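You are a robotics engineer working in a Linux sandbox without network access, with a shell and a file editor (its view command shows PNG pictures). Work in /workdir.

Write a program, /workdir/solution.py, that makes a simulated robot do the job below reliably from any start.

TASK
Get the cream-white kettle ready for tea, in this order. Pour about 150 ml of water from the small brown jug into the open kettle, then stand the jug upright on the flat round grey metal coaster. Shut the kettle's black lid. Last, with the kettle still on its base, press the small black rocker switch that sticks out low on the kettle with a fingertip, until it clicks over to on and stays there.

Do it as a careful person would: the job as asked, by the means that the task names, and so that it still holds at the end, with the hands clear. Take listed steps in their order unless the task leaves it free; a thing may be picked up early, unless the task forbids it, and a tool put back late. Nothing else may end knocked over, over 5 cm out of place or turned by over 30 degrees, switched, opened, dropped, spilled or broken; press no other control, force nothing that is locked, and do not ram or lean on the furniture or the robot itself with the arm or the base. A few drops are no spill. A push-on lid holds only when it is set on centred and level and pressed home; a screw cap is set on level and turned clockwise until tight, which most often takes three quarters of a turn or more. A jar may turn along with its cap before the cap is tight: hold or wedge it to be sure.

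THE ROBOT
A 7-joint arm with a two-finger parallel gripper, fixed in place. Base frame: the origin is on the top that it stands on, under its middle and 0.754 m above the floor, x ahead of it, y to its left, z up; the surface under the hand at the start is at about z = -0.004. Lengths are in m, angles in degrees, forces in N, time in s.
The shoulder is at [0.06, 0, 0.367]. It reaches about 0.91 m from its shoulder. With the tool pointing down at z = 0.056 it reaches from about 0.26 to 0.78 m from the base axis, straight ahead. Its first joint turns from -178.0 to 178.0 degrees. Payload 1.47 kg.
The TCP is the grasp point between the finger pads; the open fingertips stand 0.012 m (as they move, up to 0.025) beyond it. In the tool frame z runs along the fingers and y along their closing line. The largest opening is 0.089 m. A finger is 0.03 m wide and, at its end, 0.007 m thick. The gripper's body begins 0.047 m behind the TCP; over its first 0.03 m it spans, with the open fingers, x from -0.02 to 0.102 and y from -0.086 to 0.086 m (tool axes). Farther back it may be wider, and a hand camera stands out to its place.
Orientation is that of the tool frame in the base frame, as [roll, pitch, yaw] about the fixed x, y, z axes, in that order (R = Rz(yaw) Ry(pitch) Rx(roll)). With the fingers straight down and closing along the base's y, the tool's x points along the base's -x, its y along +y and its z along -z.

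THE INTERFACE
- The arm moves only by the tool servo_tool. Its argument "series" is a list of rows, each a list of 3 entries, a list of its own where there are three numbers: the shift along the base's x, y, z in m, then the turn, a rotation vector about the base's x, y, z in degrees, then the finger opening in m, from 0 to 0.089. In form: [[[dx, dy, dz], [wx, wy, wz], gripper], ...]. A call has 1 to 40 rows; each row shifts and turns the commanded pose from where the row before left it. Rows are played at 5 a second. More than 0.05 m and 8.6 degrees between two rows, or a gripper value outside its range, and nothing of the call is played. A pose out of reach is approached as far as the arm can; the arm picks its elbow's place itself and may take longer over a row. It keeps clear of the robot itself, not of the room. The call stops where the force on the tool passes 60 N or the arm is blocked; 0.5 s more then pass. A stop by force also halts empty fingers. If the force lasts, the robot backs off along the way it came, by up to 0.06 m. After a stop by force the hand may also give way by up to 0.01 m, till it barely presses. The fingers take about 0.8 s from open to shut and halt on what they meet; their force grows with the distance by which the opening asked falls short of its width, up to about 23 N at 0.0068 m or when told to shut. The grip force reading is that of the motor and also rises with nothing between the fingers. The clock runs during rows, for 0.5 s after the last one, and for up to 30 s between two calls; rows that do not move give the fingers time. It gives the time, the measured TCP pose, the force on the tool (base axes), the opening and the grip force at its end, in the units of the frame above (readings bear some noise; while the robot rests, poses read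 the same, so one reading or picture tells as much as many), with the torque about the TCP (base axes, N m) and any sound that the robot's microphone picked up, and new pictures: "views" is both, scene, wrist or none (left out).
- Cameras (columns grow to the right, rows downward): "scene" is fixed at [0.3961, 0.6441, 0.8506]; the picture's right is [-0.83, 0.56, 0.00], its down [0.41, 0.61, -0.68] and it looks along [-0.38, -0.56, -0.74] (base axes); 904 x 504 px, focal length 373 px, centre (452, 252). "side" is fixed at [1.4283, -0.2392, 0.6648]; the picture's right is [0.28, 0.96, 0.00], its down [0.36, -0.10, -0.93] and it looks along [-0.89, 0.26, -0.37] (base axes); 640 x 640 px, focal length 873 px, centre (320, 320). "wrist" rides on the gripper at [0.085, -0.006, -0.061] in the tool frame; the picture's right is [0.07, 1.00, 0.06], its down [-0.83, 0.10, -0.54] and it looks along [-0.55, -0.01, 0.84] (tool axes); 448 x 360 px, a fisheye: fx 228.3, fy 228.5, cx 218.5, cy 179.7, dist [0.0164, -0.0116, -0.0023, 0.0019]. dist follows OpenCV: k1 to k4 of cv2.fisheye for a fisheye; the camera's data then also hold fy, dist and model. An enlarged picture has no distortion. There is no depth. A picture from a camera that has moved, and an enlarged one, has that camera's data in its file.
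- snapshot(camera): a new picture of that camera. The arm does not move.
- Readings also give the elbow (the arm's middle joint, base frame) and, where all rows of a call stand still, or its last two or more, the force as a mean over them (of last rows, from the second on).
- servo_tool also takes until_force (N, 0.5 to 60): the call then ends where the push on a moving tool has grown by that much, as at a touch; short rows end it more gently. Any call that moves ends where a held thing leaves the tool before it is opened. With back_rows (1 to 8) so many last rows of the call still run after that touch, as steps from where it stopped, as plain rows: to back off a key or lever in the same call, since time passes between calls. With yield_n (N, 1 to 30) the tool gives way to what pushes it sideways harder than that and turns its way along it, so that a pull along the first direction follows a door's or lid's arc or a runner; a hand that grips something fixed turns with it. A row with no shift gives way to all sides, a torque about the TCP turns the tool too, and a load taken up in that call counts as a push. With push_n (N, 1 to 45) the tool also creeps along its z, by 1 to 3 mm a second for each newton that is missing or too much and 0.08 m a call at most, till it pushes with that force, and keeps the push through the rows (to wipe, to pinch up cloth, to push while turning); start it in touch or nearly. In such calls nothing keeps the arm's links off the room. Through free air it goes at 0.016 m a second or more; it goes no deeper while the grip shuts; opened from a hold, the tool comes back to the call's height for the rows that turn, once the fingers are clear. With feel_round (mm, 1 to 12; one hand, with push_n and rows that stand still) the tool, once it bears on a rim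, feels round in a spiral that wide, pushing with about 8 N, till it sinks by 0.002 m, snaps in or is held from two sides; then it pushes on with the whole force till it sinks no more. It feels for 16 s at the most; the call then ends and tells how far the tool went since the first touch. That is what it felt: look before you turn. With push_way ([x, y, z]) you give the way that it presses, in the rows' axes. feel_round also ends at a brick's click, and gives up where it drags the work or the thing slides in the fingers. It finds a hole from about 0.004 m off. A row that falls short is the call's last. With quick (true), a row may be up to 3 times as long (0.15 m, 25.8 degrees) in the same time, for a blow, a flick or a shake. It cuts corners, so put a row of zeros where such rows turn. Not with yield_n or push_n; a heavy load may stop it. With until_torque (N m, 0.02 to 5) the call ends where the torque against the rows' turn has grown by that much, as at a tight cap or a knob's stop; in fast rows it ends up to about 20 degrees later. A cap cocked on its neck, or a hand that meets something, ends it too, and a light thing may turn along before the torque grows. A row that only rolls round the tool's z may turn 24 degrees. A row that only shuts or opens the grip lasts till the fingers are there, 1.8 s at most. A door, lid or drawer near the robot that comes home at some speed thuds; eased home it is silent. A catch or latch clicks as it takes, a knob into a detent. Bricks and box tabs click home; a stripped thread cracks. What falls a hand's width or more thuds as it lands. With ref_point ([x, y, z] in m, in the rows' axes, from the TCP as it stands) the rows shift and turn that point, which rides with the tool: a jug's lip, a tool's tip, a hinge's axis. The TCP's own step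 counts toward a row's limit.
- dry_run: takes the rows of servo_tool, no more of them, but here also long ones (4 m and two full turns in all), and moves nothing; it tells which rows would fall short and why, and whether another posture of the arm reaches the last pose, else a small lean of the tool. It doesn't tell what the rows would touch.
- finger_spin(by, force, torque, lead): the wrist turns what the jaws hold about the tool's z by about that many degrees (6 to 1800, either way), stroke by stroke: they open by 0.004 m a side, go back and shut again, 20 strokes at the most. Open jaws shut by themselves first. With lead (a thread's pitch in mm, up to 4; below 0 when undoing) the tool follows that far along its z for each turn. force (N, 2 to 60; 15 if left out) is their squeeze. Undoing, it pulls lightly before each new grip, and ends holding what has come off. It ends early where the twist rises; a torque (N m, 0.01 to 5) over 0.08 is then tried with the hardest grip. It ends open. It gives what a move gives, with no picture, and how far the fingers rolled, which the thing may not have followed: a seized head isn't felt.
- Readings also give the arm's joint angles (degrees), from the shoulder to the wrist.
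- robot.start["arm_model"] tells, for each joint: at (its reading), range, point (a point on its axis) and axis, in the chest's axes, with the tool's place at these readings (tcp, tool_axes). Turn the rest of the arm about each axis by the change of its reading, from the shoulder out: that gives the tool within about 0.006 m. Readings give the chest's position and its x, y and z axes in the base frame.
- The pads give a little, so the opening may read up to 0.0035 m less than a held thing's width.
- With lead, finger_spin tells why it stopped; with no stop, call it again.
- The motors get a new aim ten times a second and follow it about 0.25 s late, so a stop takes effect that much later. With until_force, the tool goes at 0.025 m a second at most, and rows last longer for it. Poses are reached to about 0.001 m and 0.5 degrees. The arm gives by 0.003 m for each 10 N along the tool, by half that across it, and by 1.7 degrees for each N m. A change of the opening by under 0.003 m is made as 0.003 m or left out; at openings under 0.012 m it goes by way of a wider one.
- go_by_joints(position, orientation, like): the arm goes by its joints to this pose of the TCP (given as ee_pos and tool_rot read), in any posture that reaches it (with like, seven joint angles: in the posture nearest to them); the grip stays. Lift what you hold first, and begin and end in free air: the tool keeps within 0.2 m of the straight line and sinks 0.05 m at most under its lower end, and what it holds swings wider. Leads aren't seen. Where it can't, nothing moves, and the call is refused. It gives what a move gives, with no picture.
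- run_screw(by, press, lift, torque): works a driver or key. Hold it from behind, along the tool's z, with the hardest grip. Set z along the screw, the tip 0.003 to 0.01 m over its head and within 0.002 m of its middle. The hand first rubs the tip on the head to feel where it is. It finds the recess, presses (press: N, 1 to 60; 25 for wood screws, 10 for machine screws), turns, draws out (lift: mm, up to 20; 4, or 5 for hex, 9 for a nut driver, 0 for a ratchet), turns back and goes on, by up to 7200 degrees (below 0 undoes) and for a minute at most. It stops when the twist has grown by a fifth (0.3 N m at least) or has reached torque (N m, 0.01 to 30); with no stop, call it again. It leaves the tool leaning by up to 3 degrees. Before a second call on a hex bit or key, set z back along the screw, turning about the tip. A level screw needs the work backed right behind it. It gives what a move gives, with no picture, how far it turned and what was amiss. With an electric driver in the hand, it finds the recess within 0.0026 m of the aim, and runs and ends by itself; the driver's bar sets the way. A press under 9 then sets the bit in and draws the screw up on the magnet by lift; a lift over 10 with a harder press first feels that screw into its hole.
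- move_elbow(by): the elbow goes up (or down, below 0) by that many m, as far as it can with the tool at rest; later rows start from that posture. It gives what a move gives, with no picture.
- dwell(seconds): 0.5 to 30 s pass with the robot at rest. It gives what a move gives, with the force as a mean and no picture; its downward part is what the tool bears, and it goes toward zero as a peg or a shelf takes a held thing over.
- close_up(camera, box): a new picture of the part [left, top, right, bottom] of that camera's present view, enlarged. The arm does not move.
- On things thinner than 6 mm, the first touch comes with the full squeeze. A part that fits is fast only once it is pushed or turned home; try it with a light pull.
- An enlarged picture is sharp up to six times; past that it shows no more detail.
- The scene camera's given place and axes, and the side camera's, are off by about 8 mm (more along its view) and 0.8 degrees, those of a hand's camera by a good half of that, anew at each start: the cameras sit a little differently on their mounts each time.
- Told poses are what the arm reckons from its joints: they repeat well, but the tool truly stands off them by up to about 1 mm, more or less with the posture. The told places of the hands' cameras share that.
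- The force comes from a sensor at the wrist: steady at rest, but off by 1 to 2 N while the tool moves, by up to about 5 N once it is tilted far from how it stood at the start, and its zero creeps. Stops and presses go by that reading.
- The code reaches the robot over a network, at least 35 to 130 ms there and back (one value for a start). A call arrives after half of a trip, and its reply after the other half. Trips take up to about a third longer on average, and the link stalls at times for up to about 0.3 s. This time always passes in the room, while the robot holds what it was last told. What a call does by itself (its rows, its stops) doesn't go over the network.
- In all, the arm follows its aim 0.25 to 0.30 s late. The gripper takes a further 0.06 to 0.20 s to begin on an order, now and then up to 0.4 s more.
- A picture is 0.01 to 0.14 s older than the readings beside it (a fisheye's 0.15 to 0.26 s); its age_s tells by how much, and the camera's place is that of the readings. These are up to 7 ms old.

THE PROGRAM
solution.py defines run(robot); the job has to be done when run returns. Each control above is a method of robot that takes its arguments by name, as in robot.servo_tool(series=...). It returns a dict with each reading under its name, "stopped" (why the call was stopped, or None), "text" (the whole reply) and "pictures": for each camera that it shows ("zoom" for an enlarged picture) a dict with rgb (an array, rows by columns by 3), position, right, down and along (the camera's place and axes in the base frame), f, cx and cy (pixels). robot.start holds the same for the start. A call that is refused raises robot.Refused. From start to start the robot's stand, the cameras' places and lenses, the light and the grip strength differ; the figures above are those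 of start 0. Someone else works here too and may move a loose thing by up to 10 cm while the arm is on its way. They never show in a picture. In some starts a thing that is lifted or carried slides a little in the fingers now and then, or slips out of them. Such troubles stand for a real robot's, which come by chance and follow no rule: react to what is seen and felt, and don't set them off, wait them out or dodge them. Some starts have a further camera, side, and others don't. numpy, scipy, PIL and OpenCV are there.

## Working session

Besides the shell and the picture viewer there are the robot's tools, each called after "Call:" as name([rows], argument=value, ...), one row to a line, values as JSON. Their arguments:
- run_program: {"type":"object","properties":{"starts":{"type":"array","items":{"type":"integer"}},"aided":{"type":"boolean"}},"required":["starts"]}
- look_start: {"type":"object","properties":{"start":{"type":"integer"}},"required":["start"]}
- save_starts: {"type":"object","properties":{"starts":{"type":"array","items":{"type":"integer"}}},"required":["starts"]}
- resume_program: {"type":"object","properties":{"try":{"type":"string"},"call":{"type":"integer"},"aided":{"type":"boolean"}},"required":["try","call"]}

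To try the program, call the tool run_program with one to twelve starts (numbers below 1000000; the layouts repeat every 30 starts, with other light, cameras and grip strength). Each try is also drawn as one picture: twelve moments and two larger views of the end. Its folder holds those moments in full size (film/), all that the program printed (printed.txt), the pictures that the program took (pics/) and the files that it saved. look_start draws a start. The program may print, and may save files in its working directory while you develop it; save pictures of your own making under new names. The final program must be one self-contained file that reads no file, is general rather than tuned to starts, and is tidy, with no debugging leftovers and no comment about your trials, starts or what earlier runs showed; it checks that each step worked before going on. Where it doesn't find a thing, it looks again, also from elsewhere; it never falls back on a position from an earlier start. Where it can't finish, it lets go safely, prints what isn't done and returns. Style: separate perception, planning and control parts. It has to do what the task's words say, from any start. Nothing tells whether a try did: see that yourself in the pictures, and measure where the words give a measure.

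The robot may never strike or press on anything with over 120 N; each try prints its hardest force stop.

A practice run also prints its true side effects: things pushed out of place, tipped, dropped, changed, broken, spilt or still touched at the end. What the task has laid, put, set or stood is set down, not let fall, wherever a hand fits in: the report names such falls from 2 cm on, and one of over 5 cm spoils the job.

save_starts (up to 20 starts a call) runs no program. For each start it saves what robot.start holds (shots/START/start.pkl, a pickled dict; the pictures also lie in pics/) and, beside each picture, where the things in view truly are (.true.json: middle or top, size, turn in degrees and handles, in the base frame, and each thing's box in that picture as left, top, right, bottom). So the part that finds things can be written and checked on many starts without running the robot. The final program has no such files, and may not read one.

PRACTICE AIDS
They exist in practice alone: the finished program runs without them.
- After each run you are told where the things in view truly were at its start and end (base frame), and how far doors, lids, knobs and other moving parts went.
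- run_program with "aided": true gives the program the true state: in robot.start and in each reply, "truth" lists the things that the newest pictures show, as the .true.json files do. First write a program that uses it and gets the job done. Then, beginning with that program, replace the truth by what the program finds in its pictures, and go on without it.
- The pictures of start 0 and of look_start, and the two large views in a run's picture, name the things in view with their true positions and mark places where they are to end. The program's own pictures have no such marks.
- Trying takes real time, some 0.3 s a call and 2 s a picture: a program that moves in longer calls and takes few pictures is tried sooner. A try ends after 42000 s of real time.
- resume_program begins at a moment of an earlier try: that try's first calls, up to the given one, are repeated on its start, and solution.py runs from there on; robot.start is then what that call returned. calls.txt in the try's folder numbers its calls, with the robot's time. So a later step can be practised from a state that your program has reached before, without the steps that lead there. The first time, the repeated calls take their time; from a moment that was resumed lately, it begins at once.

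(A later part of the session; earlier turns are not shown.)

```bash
WEIR_TILT = 4.5

# Obstacles are posts with rounded corners: x, y, half their sides, corner radius, top.
ROBOT_STAND = [(0.0, 0.047, 0.14, 0.173, 0.0, 0.10), (0.06, 0.0, 0.0, 0.0, 0.06, 0.43),
               (-0.09, 0.17, 0.0, 0.0, 0.03, 1.5)]


def carried(pose, balls):
    return np.c_[pose.apply(balls[:, :3]), balls[:, 3]]


def jug_balls(size):
    skin = [ring(radius, height, 16) for radius, height in JUG_PROFILE]
    points = size * np.vstack(skin + [upright_curve(JUG_HANDLE, 6)])
    return np.c_[points, np.zeros(len(points))]


class Room:
    """The obstacles. The table is taken to be cluttered, except around the things at hand."""

    def __init__(self, scene, without=()):
        posts = list(ROBOT_STAND)

        def stand(thing, shapes):
            for x, y, radius, top in shapes:
                x, y, top = thing.at([x, y, top])
                posts.append((x, y, 0.0, 0.0, radius * thing.size, top))

        if scene.kettle:
            heights = np.linspace(KETTLE_FOOT_HEIGHT, KETTLE_HEIGHT, 7)[1:]
            radii = np.linspace(KETTLE_FOOT, KETTLE_RIM, 7)[:-1]
            stand(scene.kettle, [(0, 0, radius, top) for radius, top in zip(radii, heights)]
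                  + [(x, 0, 0.013, z + KETTLE_HANDLE_TUBE) for x, z in KETTLE_HANDLE[:3]]
                  + [(0, 0, BASE_RADIUS, BASE_HEIGHT), (SPOUT_REACH - 0.02, 0, 0.02, KETTLE_HEIGHT)])
        if scene.kettle and "lid" not in without:
            lid = np.vstack([ring(LID_RADIUS - 0.007, 0, 32) + [LID_RADIUS, 0, 0],
                             [KNOB_ALONG, 0, KNOB_HEIGHT - 0.007]])
            stand(scene.kettle, [(x, y, 0.007, z + 0.007)
                                 for x, y, z in lid_pose(scene.lid).apply(lid)])
        if scene.jug and "jug" not in without:
            stand(scene.jug, [(0, 0, 0.048, JUG_HEIGHT), (0.07, 0, 0.016, 0.1)])
        self.posts, self.table = np.array(posts), scene.table
        self.things = [thing for thing in (scene.kettle, scene.jug, scene.coaster) if thing]

    def clearance(self, balls):
        """The least gap between the balls and the posts."""
        outside = np.abs(balls[:, None, :2] - self.posts[:, :2]) - self.posts[:, 2:4]
        aside = np.linalg.norm(np.maximum(outside, 0), axis=-1) - self.posts[:, 4]
        above = balls[:, None, 2] - self.posts[:, 5]
        gaps = np.hypot(np.maximum(aside, 0), np.maximum(above, 0)).min(axis=1)
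        return float((gaps - balls[:, 3]).min())

    def headroom(self, balls):
        """The least gap between the balls and the table, or what may stand on it."""
        floor = np.full(len(balls), self.table + CLUTTER_HEIGHT)
        for thing in self.things:
            floor[np.linalg.norm(balls[:, :2] - thing.foot[:2], axis=1) < 0.27] = self.table
        return float((balls[:, 2] - balls[:, 3] - floor).min())


class Kinematics:
    def __init__(self, start):
        model, chest = start["arm_model"], np.array(start["chest position"])
        self.zero, self.limits = np.array(model["at"]), np.array(model["range"])
        self.points, self.axes = chest + model["point"], unit(np.array(model["axis"]))
        self.tool = Pose(chest + model["tcp"], np.array(model["tool_axes"]).T)

    def forward(self, joints):
        """The tool's pose, and a point and the axis of each joint."""
        swings = turn(self.axes * (joints - self.zero)[:, None], 1)
        link, points, axes = Pose(np.zeros(3), np.eye(3)), [], []
        for point, axis, swing in zip(self.points, self.axes, swings):
            points.append(link.apply(point))
            axes.append(link.R @ axis)
            link = link @ Pose(point - swing @ point, swing)
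        return link @ self.tool, np.array(points), np.array(axes)

    def solve(self, pose, joints):
        """The joint angles that reach the pose with the least change, or None."""
        for _ in range(30):
            tool, points, axes = self.forward(joints)
            shift, twist = tool.change_to(pose)
            error = np.r_[shift, 0.3 * np.radians(twist)]
            if np.linalg.norm(error) < 0.001:
                slack = np.minimum(joints - self.limits[:, 0], self.limits[:, 1] - joints)
                return joints if slack.min() > 10 and slack[3] > 18 else None
            rates = np.vstack([np.cross(axes, tool.p - points).T, 0.3 * axes.T])
            step = np.degrees(rates.T @ np.linalg.solve(rates @ rates.T + 1e-4 * np.eye(6), error))
            joints = joints + step * min(1, 20 / np.abs(step).max())
        return None

    def postures(self, pose):
        """Ways to hold the pose, from the elbow straight up to the elbow well to one side."""
        facing = bearing(pose.apply([0, 0, -0.25]) - SHOULDER)
        roll = (facing - bearing(pose.R[:, 0]) + 180) % 360 - 180
        seeds = [np.array([facing - swivel, 0, swivel, 90, 0, 80, roll])
                 for swivel in (0, 35, -35, 70, -70)]
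        return [joints for joints in (self.solve(pose, seed) for seed in seeds) if joints is not None]


class Router:
    """Finds ways for the arm, with its hand opened so far and perhaps a load in it."""

    def __init__(self, kinematics, opening, load=None):
        self.kinematics, self.hand, self.load = kinematics, hand_balls(opening), load

    def is_clear(self, joints, room):
        tool, points, _ = self.kinematics.forward(joints)
        shoulder, elbow, wrist = points[[1, 3, 5]]
        hand = carried(tool, self.hand)
        balls = np.vstack([hand, np.c_[np.linspace(elbow, wrist, 8), np.full(8, 0.058)]])
        from_upper_arm = cdist(hand[:, :3], np.linspace(shoulder, elbow, 6)).min(axis=1) - 0.06
        gaps = [room.clearance(balls), room.headroom(balls), (from_upper_arm - hand[:, 3]).min()]
        if self.load is not None:
            gaps.append(room.clearance(carried(tool, self.load)))
        return min(gaps) > MARGIN

    def rehearse(self, joints, poses, room):
        """The joint angles after going straight through the poses, or None if it can't."""
        if joints is None:
            return None
        for pose in poses_along(self.kinematics.forward(joints)[0], poses, 0.025, 10):
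            joints = self.kinematics.solve(pose, joints)
            if joints is None or not self.is_clear(joints, room):
                return None
        return joints

    def approaches(self, joints, here, work, room, work_room):
        """Ways up, across and down to the work's first pose, from where it can be done."""
        floor = max(here.p[2], work[0].p[2])
        for height in sorted({max(height, floor) for height in TRAVEL_HEIGHTS}):
            way = [here.raised_to(height), work[0].raised_to(height), work[0]]
            if self.rehearse(self.rehearse(joints, way, room), work[1:], work_room) is not None:
                yield way

    def fresh_posture(self, work, room, work_room):
        """A pose high above the work and joint angles there that suit it, or None."""
        above = work[0].raised_to(TRAVEL_HEIGHTS[-1])
        for joints in self.kinematics.postures(above):
            if any(self.approaches(joints, above, work, room, work_room)):
                return above, joints
        return None


def hand_axes(yaw, lean=0.0):
    """Fingers down and the camera toward the yaw; a lean swings the fingertips that way."""
    return turn(UP, yaw) @ turn([0, -1, 0], lean) @ np.diag([1.0, -1.0, -1.0])


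def viewpoints(place, height, slant, yaw):
    """Poses from which the hand's camera sees a place; with a slant, it stands beyond it."""
    for swing in (0, 30, -30, 60, -60, 180):
        eye = place + height * (UP + np.tan(np.radians(slant)) * heading(yaw + swing))
        axes = hand_axes(yaw + swing, max(0, 12 - slant))
        yield Pose(eye - axes @ HAND_CAMERA, axes)


@dataclass
class Grasp:
    """From above, one finger inside the jug: so far round from its handle, and so far out."""
    angle: float
    radius: float
    opening: float
    width: float
    side: int

    def tool_pose(self, jug):
        return Pose(jug.at(heading(self.angle) * self.radius + GRIP_HEIGHT * UP),
                    hand_axes(jug.yaw + self.angle + 90 * self.side))


# Spanning the wall and the handle holds firmest; the wall alone will do where that can't be.
GRASPS = ([Grasp(0, 0.059, 0.07, 0.0495, side) for side in (-1, 1)]
          + [Grasp(angle, 0.039, 0.04, 0.011, side)
             for angle in (60, -60, 120, -120, 180) for side in (-1, 1)])


@dataclass
class Hold:
    """The jug in the hand: its pose in the tool's frame, as it is and as it looks."""
    grasp: Grasp
    pose: Pose
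    seen: Pose

    def standing(self, foot, yaw):
        """The tool's pose when the jug stands upright there."""
        return Pose(foot, turn(UP, yaw)) @ self.pose.inverse()

    def pouring(self, kettle, way, tilt):
        """The tool's pose when the jug leans so far, its lip over the kettle's mouth."""
        toward = heading(kettle.yaw + way)
        over = np.interp(tilt, [0, 30, 50, 60, 75, 90], [0.135, 0.11, 0.072, 0.058, 0.038, 0.03])
        target = kettle.at([0.018, 0, KETTLE_HEIGHT + 0.002 + over]) - 0.008 * toward
        lip = JUG_HEIGHT * UP - JUG_RIM * heading(self.grasp.angle)
        axes = turn(np.cross(UP, toward), tilt) @ turn(UP, kettle.yaw + way - bearing(lip))
        return Pose(target - axes @ lip, axes) @ self.pose.inverse()


def picking(grasp, jug):
    """The hold that a grasp gives, and the poses before, at and after it."""
    at = grasp.tool_pose(jug)
    held = at.inverse() @ jug.pose
    return Hold(grasp, held, held), [at.shifted(0.08 * UP), at, at.shifted(HOVER * UP)]


def pouring_ways(grasp):
    """Directions to pour in, from the spout's: across the kettle, past its open lid."""
    return [way * grasp.side for way in (90, 105, 75, -90, -105)]


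def tilt_that_leaves(volume, size):
    """The tilt after which so much stays in the jug; water has to stand over the lip to run."""
    def excess(tilt):
        kept = max(jug_content(level, tilt) for level in np.linspace(0.08, JUG_HEIGHT, 16))
        return kept * size ** 3 - volume

    return WEIR_TILT + (brentq(excess, 5, 95) if excess(95) < 0 else 95)


def standing_yaws(jug):
    return jug.yaw + np.array([0, -30, 30, -60, 60, -90, 90, -135, 135])


def lid_sweep(kettle, yaw):
    """Poses in which the shut fingers come down behind the lid's knob and push it over."""
    axes, ahead = hand_axes(kettle.yaw + yaw), heading(kettle.yaw)
    front = np.abs(ahead @ axes)[:2] @ FINGERTIP[:2]
    arc = [Pose(kettle.at(lid_pose(angle).apply([0.068, 0, 0.027])) - front * ahead
                + UP * (FINGERTIP[2] - np.interp(angle, [25, 55], [-0.008, 0.007])), axes)
           for angle in np.linspace(LID_OPEN, 25, 12)]
    behind = arc[0].shifted(-0.015 * ahead)
    return [behind.shifted(0.07 * UP), behind] + arc


def lid_press(kettle, yaw):
    """The pose in which the shut fingers touch the knob of the shut lid."""
    knob = kettle.at(lid_pose(0).apply([KNOB_ALONG, 0, KNOB_HEIGHT]))
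    return Pose(knob + FINGERTIP[2] * UP, hand_axes(kettle.yaw + yaw))


def switch_touch(kettle, axes):
    """The pose in which the lowest part of the fingertip touches the switch's paddle."""
    corners = np.array(list(product((-1, 1), (-1, 1), (1,)))) * FINGERTIP @ axes.T
    lowest = np.average(corners, axis=0, weights=np.exp(-corners[:, 2] / 0.003))
    lowest[2] = corners[:, 2].min()
    paddle = switch_pose(0).apply([np.mean(PADDLE_SPAN) + 0.002, 0, PADDLE_HALF_THICKNESS])
    return Pose(kettle.at(paddle) - lowest, axes)


def switch_attitudes(kettle, room):
    """The tool's axes for pressing the switch: roomy ones first, and of those the upright."""
    outward, hand, rated = kettle.yaw + SWITCH_BEARING, hand_balls(0)[2:], []
    for lean, way, yaw in product((10, 18, 26, 34, 42), range(-100, 101, 20), range(0, 360, 30)):
        axes = turn(heading(outward + way + 90), lean) @ hand_axes(outward + yaw)
        balls = carried(switch_touch(kettle, axes).shifted(-0.012 * UP), hand)
        gap = min(room.clearance(balls), room.headroom(balls) + 0.01)
        if gap > MARGIN:
            rated.append((min(gap, 0.022) - 0.0001 * lean, axes))
    return [axes for _, axes in sorted(rated, key=lambda entry: -entry[0])]


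E
cat > src/d_ctrl.py <<'E'
# ======================================================================================
# Control
# ======================================================================================

WANTED, SHORT_BY, OVER_BY = 150.0, 18.0, 35.0
ATTEMPTS = 4

# Paces: the longest shift and the widest turn of one row.
BRISK, STEADY, POURING, GENTLE, CREEP = (0.035, 8), (0.015, 4), (0.03, 6), (0.005, 2), (0.002, 1)


class Trouble(Exception):
    """A step went wrong, and has to be begun anew or given up."""


class Arm:
    """The robot's controls, in terms of poses."""

    def __init__(self, robot):
        self.robot, self.reading = robot, robot.start
        self.opening, self.clicks = WIDE_OPEN, 0

    @property
    def pose(self):
        axes = Rotation.from_euler("xyz", self.reading["tool_rot"], degrees=True).as_matrix()
        return Pose(np.array(self.reading["ee_pos"]), axes)

    @property
    def joints(self):
        return np.array(self.reading["joint angles"])

    @property
    def width(self):
        return self.reading["gripper_width"]

    @property
    def upward_force(self):
        return self.reading["contact_force"][2]

    def _take(self, reply):
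        """Keep a move's readings, and tell whether it was stopped."""
        self.reading = reply
        self.clicks += "click" in str(reply.get("heard"))
        if "out of reach" in reply["text"]:
            raise Trouble("a pose was out of reach")
        return bool(reply["stopped"])

    def _rows(self, poses):
        changes = [a.change_to(b) for a, b in zip([self.pose, *poses], poses)]
        return [[shift.tolist(), twist.tolist(), self.opening] for shift, twist in changes]

    def reaches(self, poses):
        return "fall short" not in self.robot.dry_run(series=self._rows(poses))["text"]

    def feel(self, poses, pace, force=None):
        """Go through the poses; tell whether something, or this much force, stopped the arm."""
        rows = self._rows(poses_along(self.pose, poses, *pace))
        guard = {"until_force": force} if force else {}
        return any(self._take(self.robot.servo_tool(series=rows[first:first + 40], **guard))
                   for first in range(0, len(rows), 40))

    def move(self, poses, pace, force=None):
        if self.feel(poses, pace, force):
            raise Trouble(f"the arm {self.reading['stopped']}")

    def rise(self, by):
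        self.feel([self.pose.shifted(by * UP)], STEADY)

    def swing(self, pose, joints):
        angles = Rotation.from_matrix(pose.R).as_euler("xyz", degrees=True)
        if self._take(self.robot.go_by_joints(position=pose.p.tolist(), orientation=angles.tolist(),
                                              like=joints.tolist())):
            raise Trouble(f"the arm {self.reading['stopped']}")

    def rest(self):
        self._take(self.robot.servo_tool(series=[[[0, 0, 0], [0, 0, 0], self.opening]] * 2))

    def grip(self, opening):
        if opening != self.opening:
            self.opening = opening
            self.rest()

    def picture(self):
        """A picture of the hand's camera, once the arm has come to rest."""
        self._take(self.robot.dwell(seconds=0.5))
        return self.robot.snapshot(camera="wrist")["pictures"]["wrist"]


class Job:
    """The steps of the job. Each begins by looking, so that it can be begun again."""

    def __init__(self, robot):
        self.arm, self.scene, self.kinematics = Arm(robot), Scene(), Kinematics(robot.start)
        self.first_views = [View(picture) for picture in robot.start["pictures"].values()]
        self.hold = None
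        self.water_at_first = None
        self.switch_clicked = False
        self.flaws = []

    # ---- getting about

    def travel(self, works, touching=None):
        """Go to where the first feasible of the (choice, poses) begins; return its choice."""
        arm, gone = self.arm, ["jug"] if self.hold else []
        load = carried(self.hold.pose, jug_balls(self.scene.jug.size)) if self.hold else None
        router = Router(self.kinematics, max(arm.opening, arm.width), load)
        rooms = Room(self.scene, gone), Room(self.scene, gone + [touching])
        swings = 0 if self.hold else 3

        def go_straight(work):
            for way in router.approaches(arm.joints, arm.pose, work, *rooms):
                if arm.reaches(way + work[1:]):
                    arm.move(way, STEADY if self.hold else BRISK)
                    return True
            return False

        for choice, work in works:
            if go_straight(work):
                return choice
            fresh = swings and router.fresh_posture(work, *rooms)
            if fresh and self.change_posture(*fresh):
                swings -= 1
                if go_straight(work):
                    return choice
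        raise Trouble("the arm has no clear way there")

    def change_posture(self, pose, joints):
        high = self.arm.pose.raised_to(TRAVEL_HEIGHTS[-1])
        inward = high.shifted(0.1 * heading(bearing(SHOULDER - high.p)))
        self.arm.move([high if self.arm.reaches([high]) else inward], BRISK)
        try:
            self.arm.swing(pose, joints)
        except self.arm.robot.Refused:
            return False
        return True

    # ---- looking

    def look(self):
        view = View(self.arm.picture(), self.arm.pose.R, self.scene.mount)
        for *centre, radius in carried(self.arm.pose, hand_balls(self.arm.width)[:6]):
            view.disregard(np.array(centre), radius)
        return view

    def look_at(self, place, height, slant, swing=0):
        if self.hold:
            height, slant = 0.52, 12
        poses = viewpoints(place, height, slant, bearing(place - SHOULDER) + swing)
        self.travel((pose, [pose]) for pose in poses)
        return self.look()

    def find(self, finders, near):
        """Look over the table, there and then elsewhere, till each finder has its thing."""
        near = np.array([near[0], near[1], self.scene.table])
        under_shoulder = SHOULDER * [1, 1, 0] + self.scene.table * UP
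        places = [near, *(near + ring(0.16, 0, 4)),
                  *(under_shoulder + 0.38 * heading(np.array([0, -45, 45, -90, 90])))]
        for place in filter(within_reach, places):
            try:
                overview = self.look_at(place, 0.55, -4)
                finders = [finder for finder in finders if not finder(overview, place)]
            except Trouble:
                continue
            if not finders:
                return
        raise Trouble("a thing was not found")

    def find_kettle(self, overview, middle):
        scene = self.scene
        for guess in find_kettles([overview], middle, 0.45, scene.lid)[:2]:
            view = self.look_at(guess.foot, 0.48, 12)
            kettle = fit_kettle([overview, view], guess, scene.lid)
            if kettle_likeness(view, kettle, scene.lid) > 0.6:
                scene.kettle = kettle
                return True
        return False

    def find_coaster(self, overview, middle):
        scene = self.scene
        place = find_coaster([overview], middle, 0.42, [scene.kettle] if scene.kettle else [])
        if place is None:
            return False
        coaster = RoundThing(place, edge=(COASTER_RADIUS, COASTER_HEIGHT))
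        found = (scene.confirm(coaster, sight_coaster(overview, place)) and scene.confirm(
            coaster, sight_coaster(self.look_at(coaster.foot, 0.44, 12), coaster.foot)))
        if found:
            scene.coaster = coaster
        return found

    def find_jug(self, overview, middle):
        place = find_jug([overview], middle, 0.3)
        if place is None or not self.scene.kettle:
            return False
        jug = RoundThing(place)
        return self.scene.confirm(jug, sight_jug_rim(overview, place)) and self.study_jug(jug)

    def study_jug(self, jug):
        """Look into the jug from three sides, which tells its place, handle and water."""
        self.scene.jug = jug
        for height, slant, swing in ((0.26, 15, 0), (0.28, -11, 90), (0.27, 14, 90)):
            view = self.look_at(jug.foot, height, slant, swing)
            if not self.scene.confirm(jug, sight_jug_rim(view, jug.foot)):
                return False
        jug.yaw = find_handle([rim.view for rim in jug.sightings], jug)
        return True

    def water_in_jug(self):
        jug = self.scene.jug
        levels = [water_level(rim, jug) for rim in jug.sightings[-3:]]
        levels = np.array([level for level in levels if level is not None])
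        agreeing = levels[np.abs(levels - np.median(levels)) < 0.003] if len(levels) else []
        if len(agreeing) < 2:
            raise Trouble("the water in the jug could not be made out")
        return jug_content(np.mean(agreeing)) * jug.size ** 3

    def check_kettle(self, view):
        """Make sure that the kettle stands where it stood."""
        if kettle_likeness(view, self.scene.kettle, self.scene.lid) < 0.6:
            raise Trouble("the kettle isn't as it was")

    def study_kettle(self):
        """See from close by how the kettle stands, and whether its lid is up or down."""
        scene = self.scene
        view = self.look_at(scene.kettle.foot, 0.46, 14)
        fits = [(fit_kettle([view], scene.kettle, lid), lid) for lid in (LID_OPEN, 0)]
        scene.kettle, scene.lid = max(fits, key=lambda fit: kettle_likeness(view, *fit))
        self.check_kettle(view)

    # ---- handling the jug

    def pick_up_jug(self, errands):
        """Take the jug by a grasp that suits one of errands(hold), each a list of poses."""
        arm, jug = self.arm, self.scene.jug

        def works():
            for grasp in GRASPS:
                hold, poses = picking(grasp, jug)
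                for errand in errands(hold):
                    yield grasp, poses + [poses[-1].raised_to(errand[0].p[2])] + errand

        arm.grip(GRASPS[0].opening)
        grasp = self.travel(works(), touching="jug")
        arm.grip(grasp.opening)
        if not self.scene.confirm(jug, sight_jug_rim(self.look(), jug.foot)):
            raise Trouble("the jug isn't where it was")
        jug.yaw = find_handle([rim.view for rim in jug.sightings], jug)
        hold, (above, at, _) = picking(grasp, jug)
        arm.move([above, at.shifted(0.06 * UP)], STEADY)
        arm.move([at], GENTLE, force=5)
        arm.grip(0.0)
        hold.seen = fit_held_jug(self.look(), arm.pose, hold.pose, jug.size)
        if hold.seen is None or abs(arm.width - grasp.width * jug.size) > 0.006:
            raise Trouble("the fingers didn't shut on the jug as they should")
        self.hold = hold
        arm.move([arm.pose.shifted(HOVER * UP)], GENTLE)
        self.check_hold()

    def check_hold(self):
        """See how the jug has slid in the fingers, and allow for that. Returns the view."""
        hold, view = self.hold, self.look()
        seen = fit_held_jug(view, self.arm.pose, hold.seen, self.scene.jug.size)
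        if seen is None:
            raise Trouble("the jug has slipped")
        hold.pose, hold.seen = seen @ hold.seen.inverse() @ hold.pose, seen
        return view

    def carry_jug_over(self, foot):
        """Bring the jug to hover upright over a place; return how it is turned there."""
        poses = ((yaw, self.hold.standing(foot, yaw)) for yaw in standing_yaws(self.scene.jug))
        return self.travel((yaw, [pose.shifted(HOVER * UP), pose]) for yaw, pose in poses)

    def set_jug_down(self, foot, yaw):
        """Lower the hovering jug till it stands, let go, and note where it is."""
        standing = self.hold.standing(foot, yaw)
        self.arm.move([standing.shifted(0.012 * UP)], GENTLE)
        if not self.arm.feel([standing.shifted(-0.012 * UP)], CREEP, force=3.5):
            raise Trouble("the jug met nothing to stand on")
        self.scene.jug = RoundThing(foot, yaw, self.scene.jug.size,
                                    lift=foot[2] - self.scene.table)
        self.release()

    def release(self):
        self.arm.grip(self.hold.grasp.opening)
        self.hold = None
        self.arm.rise(0.08)

    def tip_jug(self, tilt):
        """Fetch the jug, tip it so far over the kettle and stand it back where it stood."""
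        arm, scene = self.arm, self.scene

        def arc(hold, way, first, last, count):
            return [hold.pouring(scene.kettle, way, t) for t in np.linspace(first, last, count)]

        self.pick_up_jug(lambda hold: [arc(hold, way, 0, tilt, 6)
                                       for way in pouring_ways(hold.grasp)])
        hold = self.hold
        way = self.travel((way, arc(hold, way, 0, tilt, 6)) for way in pouring_ways(hold.grasp))
        self.check_kettle(self.check_hold())
        try:
            arm.move(arc(hold, way, 0, POISED_TILT, 13), STEADY)
            self.check_hold()
            down = arc(hold, way, POISED_TILT, tilt, 9)
            arm.move(down + down[-1:] * 9 + down[::-1], POURING)
        finally:
            leaning = np.degrees(np.arccos(min((arm.pose @ hold.pose).R[2, 2], 1)))
            arm.move(arc(hold, way, leaning, 0, 13), STEADY)
        self.check_hold()
        self.set_jug_down(scene.jug.foot, self.carry_jug_over(scene.jug.foot))

    def free_hand(self):
        """Stand down whatever is held, and take the hand up and away."""
        arm, scene = self.arm, self.scene
        if self.hold and arm.width > 0.003:
            try:
                if arm.pose.p[2] > self.hold.standing(scene.jug.foot, 0).p[2] + 0.5 * HOVER:
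                    self.carry_jug_over(scene.jug.foot)
            finally:
                arm.feel([arm.pose.shifted((scene.table - arm.pose.p[2]) * UP)], CREEP, force=3.5)
                self.release()
        elif scene.jug and np.linalg.norm(arm.pose.p - scene.jug.at(GRIP_HEIGHT * UP)) < 0.075:
            arm.grip(float(np.clip(arm.width + 0.025, 0.04, 0.07)))
        self.hold = None
        arm.rise(float(np.clip(TRAVEL_HEIGHTS[-1] - arm.pose.p[2], 0, 0.1)))

    # ---- the steps

    def survey(self):
        """Find the kettle, the coaster and the jug."""
        scene = self.scene
        ahead = np.array([0.4, 0.0, 0.0])
        near = scene.jug.foot if scene.jug else find_jug(self.first_views, 0.5 * ahead, 0.8)
        self.find([self.find_kettle, self.find_coaster, self.find_jug],
                  ahead if near is None else near)

    def pour_water(self):
        """Pour by the jug's tilt, then read off its level what has left it."""
        water = self.water_in_jug()
        self.water_at_first = self.water_at_first or water
        to_stay = self.water_at_first - WANTED
        for steeper in (0, 1, 2.5, 4):
            if water < to_stay + SHORT_BY:
                break
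            self.tip_jug(tilt_that_leaves(to_stay, self.scene.jug.size) + steeper)
            if not self.study_jug(self.scene.jug):
                raise Trouble("the jug isn't where it was stood")
            water = self.water_in_jug()
        poured = self.water_at_first - water
        print(f"Poured about {poured:.0f} ml.")
        if abs(poured - WANTED) > OVER_BY:
            self.flaws.append(f"pour about {WANTED:.0f} ml (it was {poured:.0f} ml)")

    def stand_jug_on_coaster(self):
        scene = self.scene
        self.pick_up_jug(lambda hold: [[hold.standing(scene.coaster.at(HOVER * UP), yaw)]
                                       for yaw in standing_yaws(scene.jug)])
        top = scene.coaster.at(COASTER_HEIGHT * UP)
        yaw = self.carry_jug_over(top)
        if not coaster_shows(self.check_hold(), scene.coaster):
            raise Trouble("the coaster isn't where it was")
        self.set_jug_down(top, yaw)
        rim = sight_jug_rim(self.look(), top)
        if rim is None or np.linalg.norm((rim.centre - top)[:2]) > 0.014:
            raise Trouble("the jug doesn't stand on the middle of the coaster")

    def shut_lid(self):
        arm, scene, yaws = self.arm, self.scene, (0, 30, -30, 60, -60, 90, -90)
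        arm.grip(0.0)
        self.study_kettle()
        clicks = arm.clicks
        if scene.lid > 0:
            sweeps = (lid_sweep(scene.kettle, yaw) for yaw in yaws)
            sweep = self.travel(((sweep, sweep) for sweep in sweeps), touching="lid")
            arm.move(sweep[1:2], GENTLE, force=6)
            arm.move(sweep[2:], GENTLE, force=12)
            arm.rise(0.05)
            self.study_kettle()
            if scene.lid > 0:
                raise Trouble("the lid didn't come down")
        touches = (lid_press(scene.kettle, yaw) for yaw in yaws)
        touch = self.travel(((touch, [touch.shifted(0.025 * UP), touch]) for touch in touches),
                            touching="lid")
        self.press(touch.shifted(-0.022 * UP), (10, 20, 32, 46), clicks)
        arm.rise(0.05)
        if arm.clicks == clicks:
            raise Trouble("the lid didn't click home")

    def press(self, deepest, forces, clicks):
        """Press toward a pose with each force in turn, till there is one more click."""
        arm, unloaded = self.arm, self.arm.upward_force
        for force in forces:
            missing = force - (arm.upward_force - unloaded)
            if missing > 2 and not arm.feel([deepest], CREEP, missing) or arm.clicks > clicks:
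                return

    def press_switch(self):
        arm, scene = self.arm, self.scene
        arm.grip(0.0)

        def work(axes):
            touch = switch_touch(scene.kettle, axes)
            return axes, [touch.shifted(0.05 * UP), touch.shifted(-0.012 * UP)]

        axes = self.travel(map(work, switch_attitudes(scene.kettle, Room(scene))))
        lookout, view = arm.pose, self.look()
        self.check_kettle(view)
        kettle = fit_paddle(view, scene.kettle)
        touch, clicks, unloaded = switch_touch(kettle, axes), arm.clicks, arm.upward_force
        arm.move([touch.shifted(0.012 * UP)], GENTLE, force=6)
        for depth in np.arange(0.006, 0.021, 0.002):
            arm.feel([touch.shifted(-depth * UP)], CREEP, force=10)
            if arm.clicks > clicks or arm.upward_force - unloaded > 16:
                break
        arm.move([touch.shifted(0.012 * UP), lookout], STEADY)
        view = self.look()
        if paddle_match(view, kettle, SWITCH_ON) < paddle_match(view, kettle, 0):
            raise Trouble("the switch didn't stay on")
        arm.rise(0.1)


def persevere(job, step):
    """Try a step, looking everything over anew after a mishap. Returns the last trouble."""
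    mishaps = (Trouble, job.arm.robot.Refused)
    for attempt in range(ATTEMPTS):
        try:
            if attempt or not job.scene.jug:
                job.survey()
            step()
            return None
        except mishaps as mishap:
            trouble = mishap
            print(f"Mishap: {trouble}.")
        try:
            job.free_hand()
        except mishaps as mishap:
            print(f"While letting go: {mishap}.")
    return trouble


def run(robot):
    job = Job(robot)
    steps = {"pour the water": job.pour_water,
             "stand the jug on the coaster": job.stand_jug_on_coaster,
             "shut the lid": job.shut_lid,
             "press the switch": job.press_switch}
    undone = list(steps)
    while undone and not persevere(job, steps[undone[0]]):
        undone.pop(0)
    print("Not done: " + "; ".join(job.flaws + undone) if job.flaws or undone else "All done.")
E
cat > dev/z_log.py <<'E'


import pickle as _pk, time as _time, traceback as _tb
DBG=[]
_run=run
def run(robot):
    out=open('dev.txt','w'); T={}; n=[0]; st={}
    np.set_printoptions(precision=1,suppress=True,linewidth=220)
    def P(*a): print(f"{st['job'].arm.reading['clock'] if 'job' in st else 0:6.1f}",*a,file=out,flush=True)
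    def tr(r):
        for t in r.get('truth') or []: T[t['name']]=t
    tr(robot.start); _pk.dump(robot.start,open('start.pk','wb'))
    class R:
        start=robot.start; Refused=robot.Refused
        def __getattr__(s,k):
            def f(**kw):
                t=_time.time()
                try: r=getattr(robot,k)(**kw)
                except robot.Refused as e: P('REFUSED',k,e); raise
                tr(r)
                if k=='dry_run':
                    if 'short' in r['text']: P('  dry',r['text'])
                elif k=='snapshot':
                    a=st['job'].arm; who=[f.name for f in _tb.extract_stack() if f.name not in('look','look_at','picture','f','g')][-1]
                    _pk.dump(dict(pic=r['pictures']['wrist'],truth=dict(T),p=a.pose.p,R=a.pose.R,w=a.width,mount=st['job'].scene.mount.copy()),open(f'{n[0]:02d}_{who}.pkl','wb')); P('  pic',n[0],who); n[0]+=1
                elif k!='dwell': P('  ',k[:5],len(kw.get('series',[])),kw.get('until_force',''),r['ee_pos'],np.array(r['joint angles']).round().astype(int),r['contact_force'],r['gripper_width'],r.get('heard',''),(r['stopped'] or '')[:70],f'[{_time.time()-t:.0f}s]')
                return r
            return f
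    def errs():
        sc=st['job'].scene; o=[]
        for nm,th,off,dy in(('stoneware jug',sc.jug,.0185,0),('kettle',sc.kettle,.0315,180),('coaster',sc.coaster,0,0)):
            if th and nm in T:
                t=T[nm]; e=(th.foot-(np.array(t['centre'])-off*heading(t['yaw'])))[:2]*1e3
                o.append(f"{nm[-6:]} {e} {(th.yaw-t['yaw']-dy+180)%360-180:.1f}" if off else f'coaster {e}')
        if 'coaster' in T: o.append(f"table {(sc.table-T['coaster']['foot_top_z'][0])*1e3:.1f}")
        return ' '.join(o)+f" size {sc.jug.size if sc.jug else 0:.3f} z {sc.table*1e3:.1f} mount {sc.mount[:3]*1e3} {sc.mount[3:]}"
    def short(v):
        if isinstance(v,Sighting): return f'share {v.share:.2f} r {v.radius*1e3:.1f}'
        if isinstance(v,Pose): return f'{v.p*1e3} lean {np.degrees(np.arcsin(v.R[1,2])):.1f}'
        if isinstance(v,(float,np.floating)): return f'{v:.4f}'
        if isinstance(v,(list,View)): return ''
        return str(v)[:90].replace('\n','')
    def wrap(f,name,e=False):
        def g(*a,**k):
            if a and isinstance(a[0],Job): st['job']=a[0]
            DBG[:]=[]; t=_time.process_time()
            try: v=f(*a,**k)
            except Trouble as x: P(name,'TROUBLE',x); raise
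            P(name,short(v),errs() if e else [round(float(d),3) for d in DBG],f'({_time.process_time()-t:.1f})'); return v
        return g
    G=globals()
    for nm in 'sight_jug_rim sight_coaster coaster_shows water_level fit_held_jug kettle_likeness find_kettles tilt_that_leaves'.split(): G[nm]=wrap(G[nm],nm)
    for nm in 'survey study_jug study_kettle pick_up_jug stand_jug_on_coaster shut_lid press_switch'.split(): setattr(Job,nm,wrap(getattr(Job,nm),nm,True))
    for nm in 'travel water_in_jug free_hand'.split(): setattr(Job,nm,wrap(getattr(Job,nm),nm))
    _run(R())
E
cat > build.sh <<'E'
#!/bin/bash
cd /workdir
if [ "$1" = dev ]; then cat src/[a-e]_*.py dev/z_log.py > solution.py; else cat src/[a-e]_*.py | grep -v 'DBG\[' > solution.py; fi
python3 -c "import ast;ast.parse(open('solution.py').read())"; wc -l solution.py
E
chmod +x build.sh; ./build.sh dev
cd dev; python3 - <<'E'
s=open('S.py').read(); a=s.index('def calib'); b=s.index('def dots')
s=s[:a]+'''def mkview(x,mount):
    v=View(x['pic'],x['R'],mount)
    for *c,r in carried(Pose(x['p'],x['R']),hand_balls(x.get('w',.089))[:6]): v.disregard(np.array(c),r)
    return v
def true_scene(T):
    jo,jy,ko,ky,co=things(T); sc=Scene(); sc.table=ko[2]; sc.jug=RoundThing(jo,jy); sc.kettle=Thing(ko,ky+180); sc.coaster=RoundThing(np.r_[co[:2],ko[2]],edge=(COASTER_RADIUS,COASTER_HEIGHT)); return sc
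def calib(d):
    sc=true_scene(pk(d,'pre')['truth'])
    def V(tag,w=.089): return mkview(dict(pk(d,tag),w=w),sc.mount)
    for tag in('survey','coaster'): sc.confirm(sc.coaster,sight_coaster(V(tag),sc.coaster.foot))
    for tag in('survey','jug1','jug2','pre'): sc.confirm(sc.jug,sight_jug_rim(V(tag),sc.jug.foot))
    return V,sc
'''+s[b:]
open('S.py','w').write(s)
E
cat > p7.py <<'E'
from S import *
np.set_printoptions(precision=2)
for d in sorted(glob.glob('/workdir/runs/007_*')):
    V,sc=calib(d); t=true_scene(pk(d,'pre')['truth']); k=sc.kettle
    print(d[-8:],len(sc.jug.sightings),len(sc.coaster.sightings),(sc.jug.foot-t.jug.foot)*1e3,(sc.coaster.foot-t.coaster.foot)*1e3,[water_level(r,sc.jug) for r in sc.jug.sightings[-3:]])
    ks=find_kettles([V('survey')],sc.jug.foot,.45,82); print('  kettles',DBG,[round(np.linalg.norm(x.foot-k.foot),3) for x in ks])
    for tag,w,lid in(('kettle',.089,82),('t0',.05,82),('lidd',0,0),('sw1',0,0)):
        v=V(tag,w); f=fit_kettle([v],k,lid); f2=fit_kettle([v],k,82-lid)
        print('  ',tag,np.array([kettle_likeness(v,k,lid),kettle_likeness(v,f,lid),kettle_likeness(v,f2,82-lid)]),(f.foot-k.foot)*1e3,round(f.yaw-k.yaw,1),'moved',np.array([kettle_likeness(v,Thing(k.foot+o,k.yaw),lid) for o in ring(.03,0,4)]))
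    v=V('c3',.05); print('  co',coaster_shows(v,sc.coaster),np.array(DBG),[bool(coaster_shows(v,Thing(sc.coaster.foot+o))) for o in ring(.02,0,6)])
E
python3 p7.py
```

```text
1382 solution.py
7_start0 4 2 [-0.26  1.86 -2.9 ] [ 1.48 -0.48 -2.9 ] [0.047999999999999994, 0.047499999999999994, 0.048499999999999995]
  kettles [0.56, 0.98, 0.99, 1.77] [np.float64(0.001), np.float64(0.138), np.float64(0.123)]
   kettle [0.74 0.8  0.5 ] [-3. -3.  0.] 0.0 moved [0.07 0.16 0.59 0.42]
   t0 [0.28 0.29 0.15] [ 0.  -1.5  0. ] -1.9 moved [-0.26 -0.3  -0.03 -0.11]
   lidd [0.82 0.85 0.7 ] [ 2.25 -3.    0.  ] 0.6 moved [0.34 0.16 0.35 0.34]
   sw1 [0.68 0.68 0.68] [0. 0. 0.] -1.2 moved [0.27 0.22 0.4  0.24]
  co True [1.   0.   0.18] [False, False, False, False, False, False]
7_start1 4 2 [0.09 0.16 1.05] [ 0.27 -3.99  1.05] [0.04525, 0.04825, 0.046]
  kettles [0.84, 0.89, 0.91, 1.63] [np.float64(0.004), np.float64(0.153)]
   kettle [0.69 0.7  0.51] [ 0.75 -0.75  0.  ] -1.2 moved [0.31 0.47 0.14 0.12]
   t0 [0.35 0.37 0.22] [ 1.5 -1.5  0. ] -1.9 moved [-0.36 -0.01 -0.19 -0.1 ]
   lidd [0.72 0.74 0.6 ] [ 1.5  -2.25  0.  ] 0.6 moved [0.27 0.25 0.16 0.22]
   sw1 [0.5  0.53 0.51] [ 2.25 -2.25  0.  ] -3.8 moved [0.08 0.1  0.13 0.17]
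  co True [ 1.   -0.    0.17] [False, False, False, False, False, False]
_start11 4 2 [-1.98 -0.58 -4.76] [-1.75  0.63 -4.76] [0.0555, 0.0535, 0.05375]
  kettles [0.71, 0.97, 0.98, 1.53] [np.float64(0.003), np.float64(0.318), np.float64(0.343)]
   kettle [0.6  0.61 0.4 ] [-2.25  0.75  0.  ] 0.6 moved [0.01 0.12 0.15 0.09]
   t0 [0.31 0.33 0.12] [-1.5   0.75  0.  ] -1.2 moved [-0.28 -0.44  0.   -0.23]
   lidd [0.75 0.77 0.25] [-1.5   2.25  0.  ] 0.0 moved [0.17 0.37 0.32 0.24]
   sw1 [0.62 0.63 0.6 ] [0.   0.75 0.  ] -2.5 moved [0.24 0.23 0.2  0.3 ]
  co True [1.   0.   0.17] [False, False, False, False, False, False]
7_start2 4 2 [-1.47 -0.03  1.8 ] [ 0.67 -2.54  1.8 ] [0.051, 0.047749999999999994, 0.050499999999999996]
  kettles [0.88, 0.88, 0.89, 1.68] [np.float64(0.005)]
   kettle [0.69 0.7  0.4 ] [ 0.   -2.25  0.  ] -2.5 moved [0.14 0.34 0.34 0.12]
   t0 [0.36 0.36 0.18] [ 0.  -1.5  0. ] 1.2 moved [-0.39  0.02 -0.17 -0.17]
   lidd [0.78 0.78 0.55] [-0.75 -0.75  0.  ] -0.6 moved [0.27 0.46 0.33 0.2 ]
   sw1 [0.47 0.48 0.32] [ 0.   -0.75  0.  ] -1.2 moved [-0.08 -0.06 -0.08 -0.06]
  co True [ 1.   -0.    0.17] [False, False, False, False, False, False]
_start26 4 2 [-0.59  0.26  1.06] [3.36 0.31 1.06] [0.050249999999999996, 0.05125, 0.049749999999999996]
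  kettles [0.66, 0.8, 0.94, 1.62] [np.float64(0.004), np.float64(0.534)]
   kettle [0.63 0.69 0.5 ] [5.25 0.   0.  ] 1.2 moved [0.22 0.16 0.04 0.06]
   t0 [0.57 0.58 0.41] [1.5 1.5 0. ] -1.9 moved [-0.03 -0.24  0.19 -0.1 ]
   lidd [0.77 0.83 0.24] [3.75 4.5  0.  ] -0.6 moved [0.31 0.38 0.2  0.22]
   sw1 [0.53 0.56 0.56] [ 3.   -0.75  0.  ] -3.8 moved [0.15 0.04 0.12 0.12]
  co True [ 1.   -0.    0.13] [False, False, False, False, False, False]
7_start6 4 2 [-1.    0.68 -1.99] [-1.26  0.71 -1.99] [0.048749999999999995, 0.045, 0.048999999999999995]
  kettles [0.94, 0.97, 0.99, 1.68] [np.float64(0.002), np.float64(0.156), np.float64(0.138), np.float64(0.128)]
   kettle [0.84 0.86 0.64] [-2.25 -0.75  0.  ] 0.0 moved [0.22 0.28 0.57 0.37]
   t0 [0.53 0.55 0.41] [-0.75  1.5   0.  ] 0.0 moved [-0.11 -0.1  -0.02 -0.07]
   lidd [0.85 0.85 0.66] [0.75 0.   0.  ] 0.0 moved [0.35 0.2  0.31 0.3 ]
   sw1 [0.66 0.67 0.67] [-0.75  0.    0.  ] -2.5 moved [0.22 0.15 0.35 0.16]
  co True [1.   0.   0.19] [False, False, False, False, False, False]
7_start8 4 2 [ 0.06 -0.33 -3.42] [ 1.1  -1.44 -3.42] [0.051, 0.0515, 0.050249999999999996]
  kettles [0.84, 0.96, 1.1, 1.76] [np.float64(0.002), np.float64(0.174), np.float64(0.131)]
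   kettle [0.63 0.7  0.64] [-5.25 -0.75  0.  ] -0.6 moved [-0.05  0.14  0.57  0.2 ]
   t0 [0.53 0.54 0.36] [ 0.   -0.75  0.  ] -1.9 moved [-0.19 -0.23  0.07 -0.05]
   lidd [0.84 0.84 0.66] [2.25 0.   0.  ] 0.0 moved [0.24 0.2  0.37 0.27]
   sw1 [0.68 0.69 0.69] [-0.75  0.75  0.  ] -1.2 moved [0.28 0.11 0.39 0.15]
  co True [ 1.   -0.    0.18] [False, False, False, False, False, False]
7_start9 4 2 [-1.92  0.12 -0.61] [-0.56 -0.55 -0.61] [0.05625, 0.05375, 0.05375]
  kettles [0.85, 1.08, 1.23, 1.8] [np.float64(0.003), np.float64(0.148), np.float64(0.118)]
   kettle [0.73 0.76 0.53] [-2.25 -3.    0.  ] 0.0 moved [0.05 0.07 0.59 0.46]
   t0 [0.34 0.38 0.21] [-1.5  -2.25  0.  ] -1.9 moved [-0.05 -0.34  0.1  -0.09]
   lidd [0.82 0.82 0.72] [ 0.75 -0.75  0.  ] -0.6 moved [0.36 0.32 0.41 0.37]
   sw1 [0.66 0.69 0.69] [-1.5 -3.   0. ] -1.9 moved [0.24 0.22 0.26 0.32]
  co True [1.   0.   0.17] [False, False, False, False, False, False]
```

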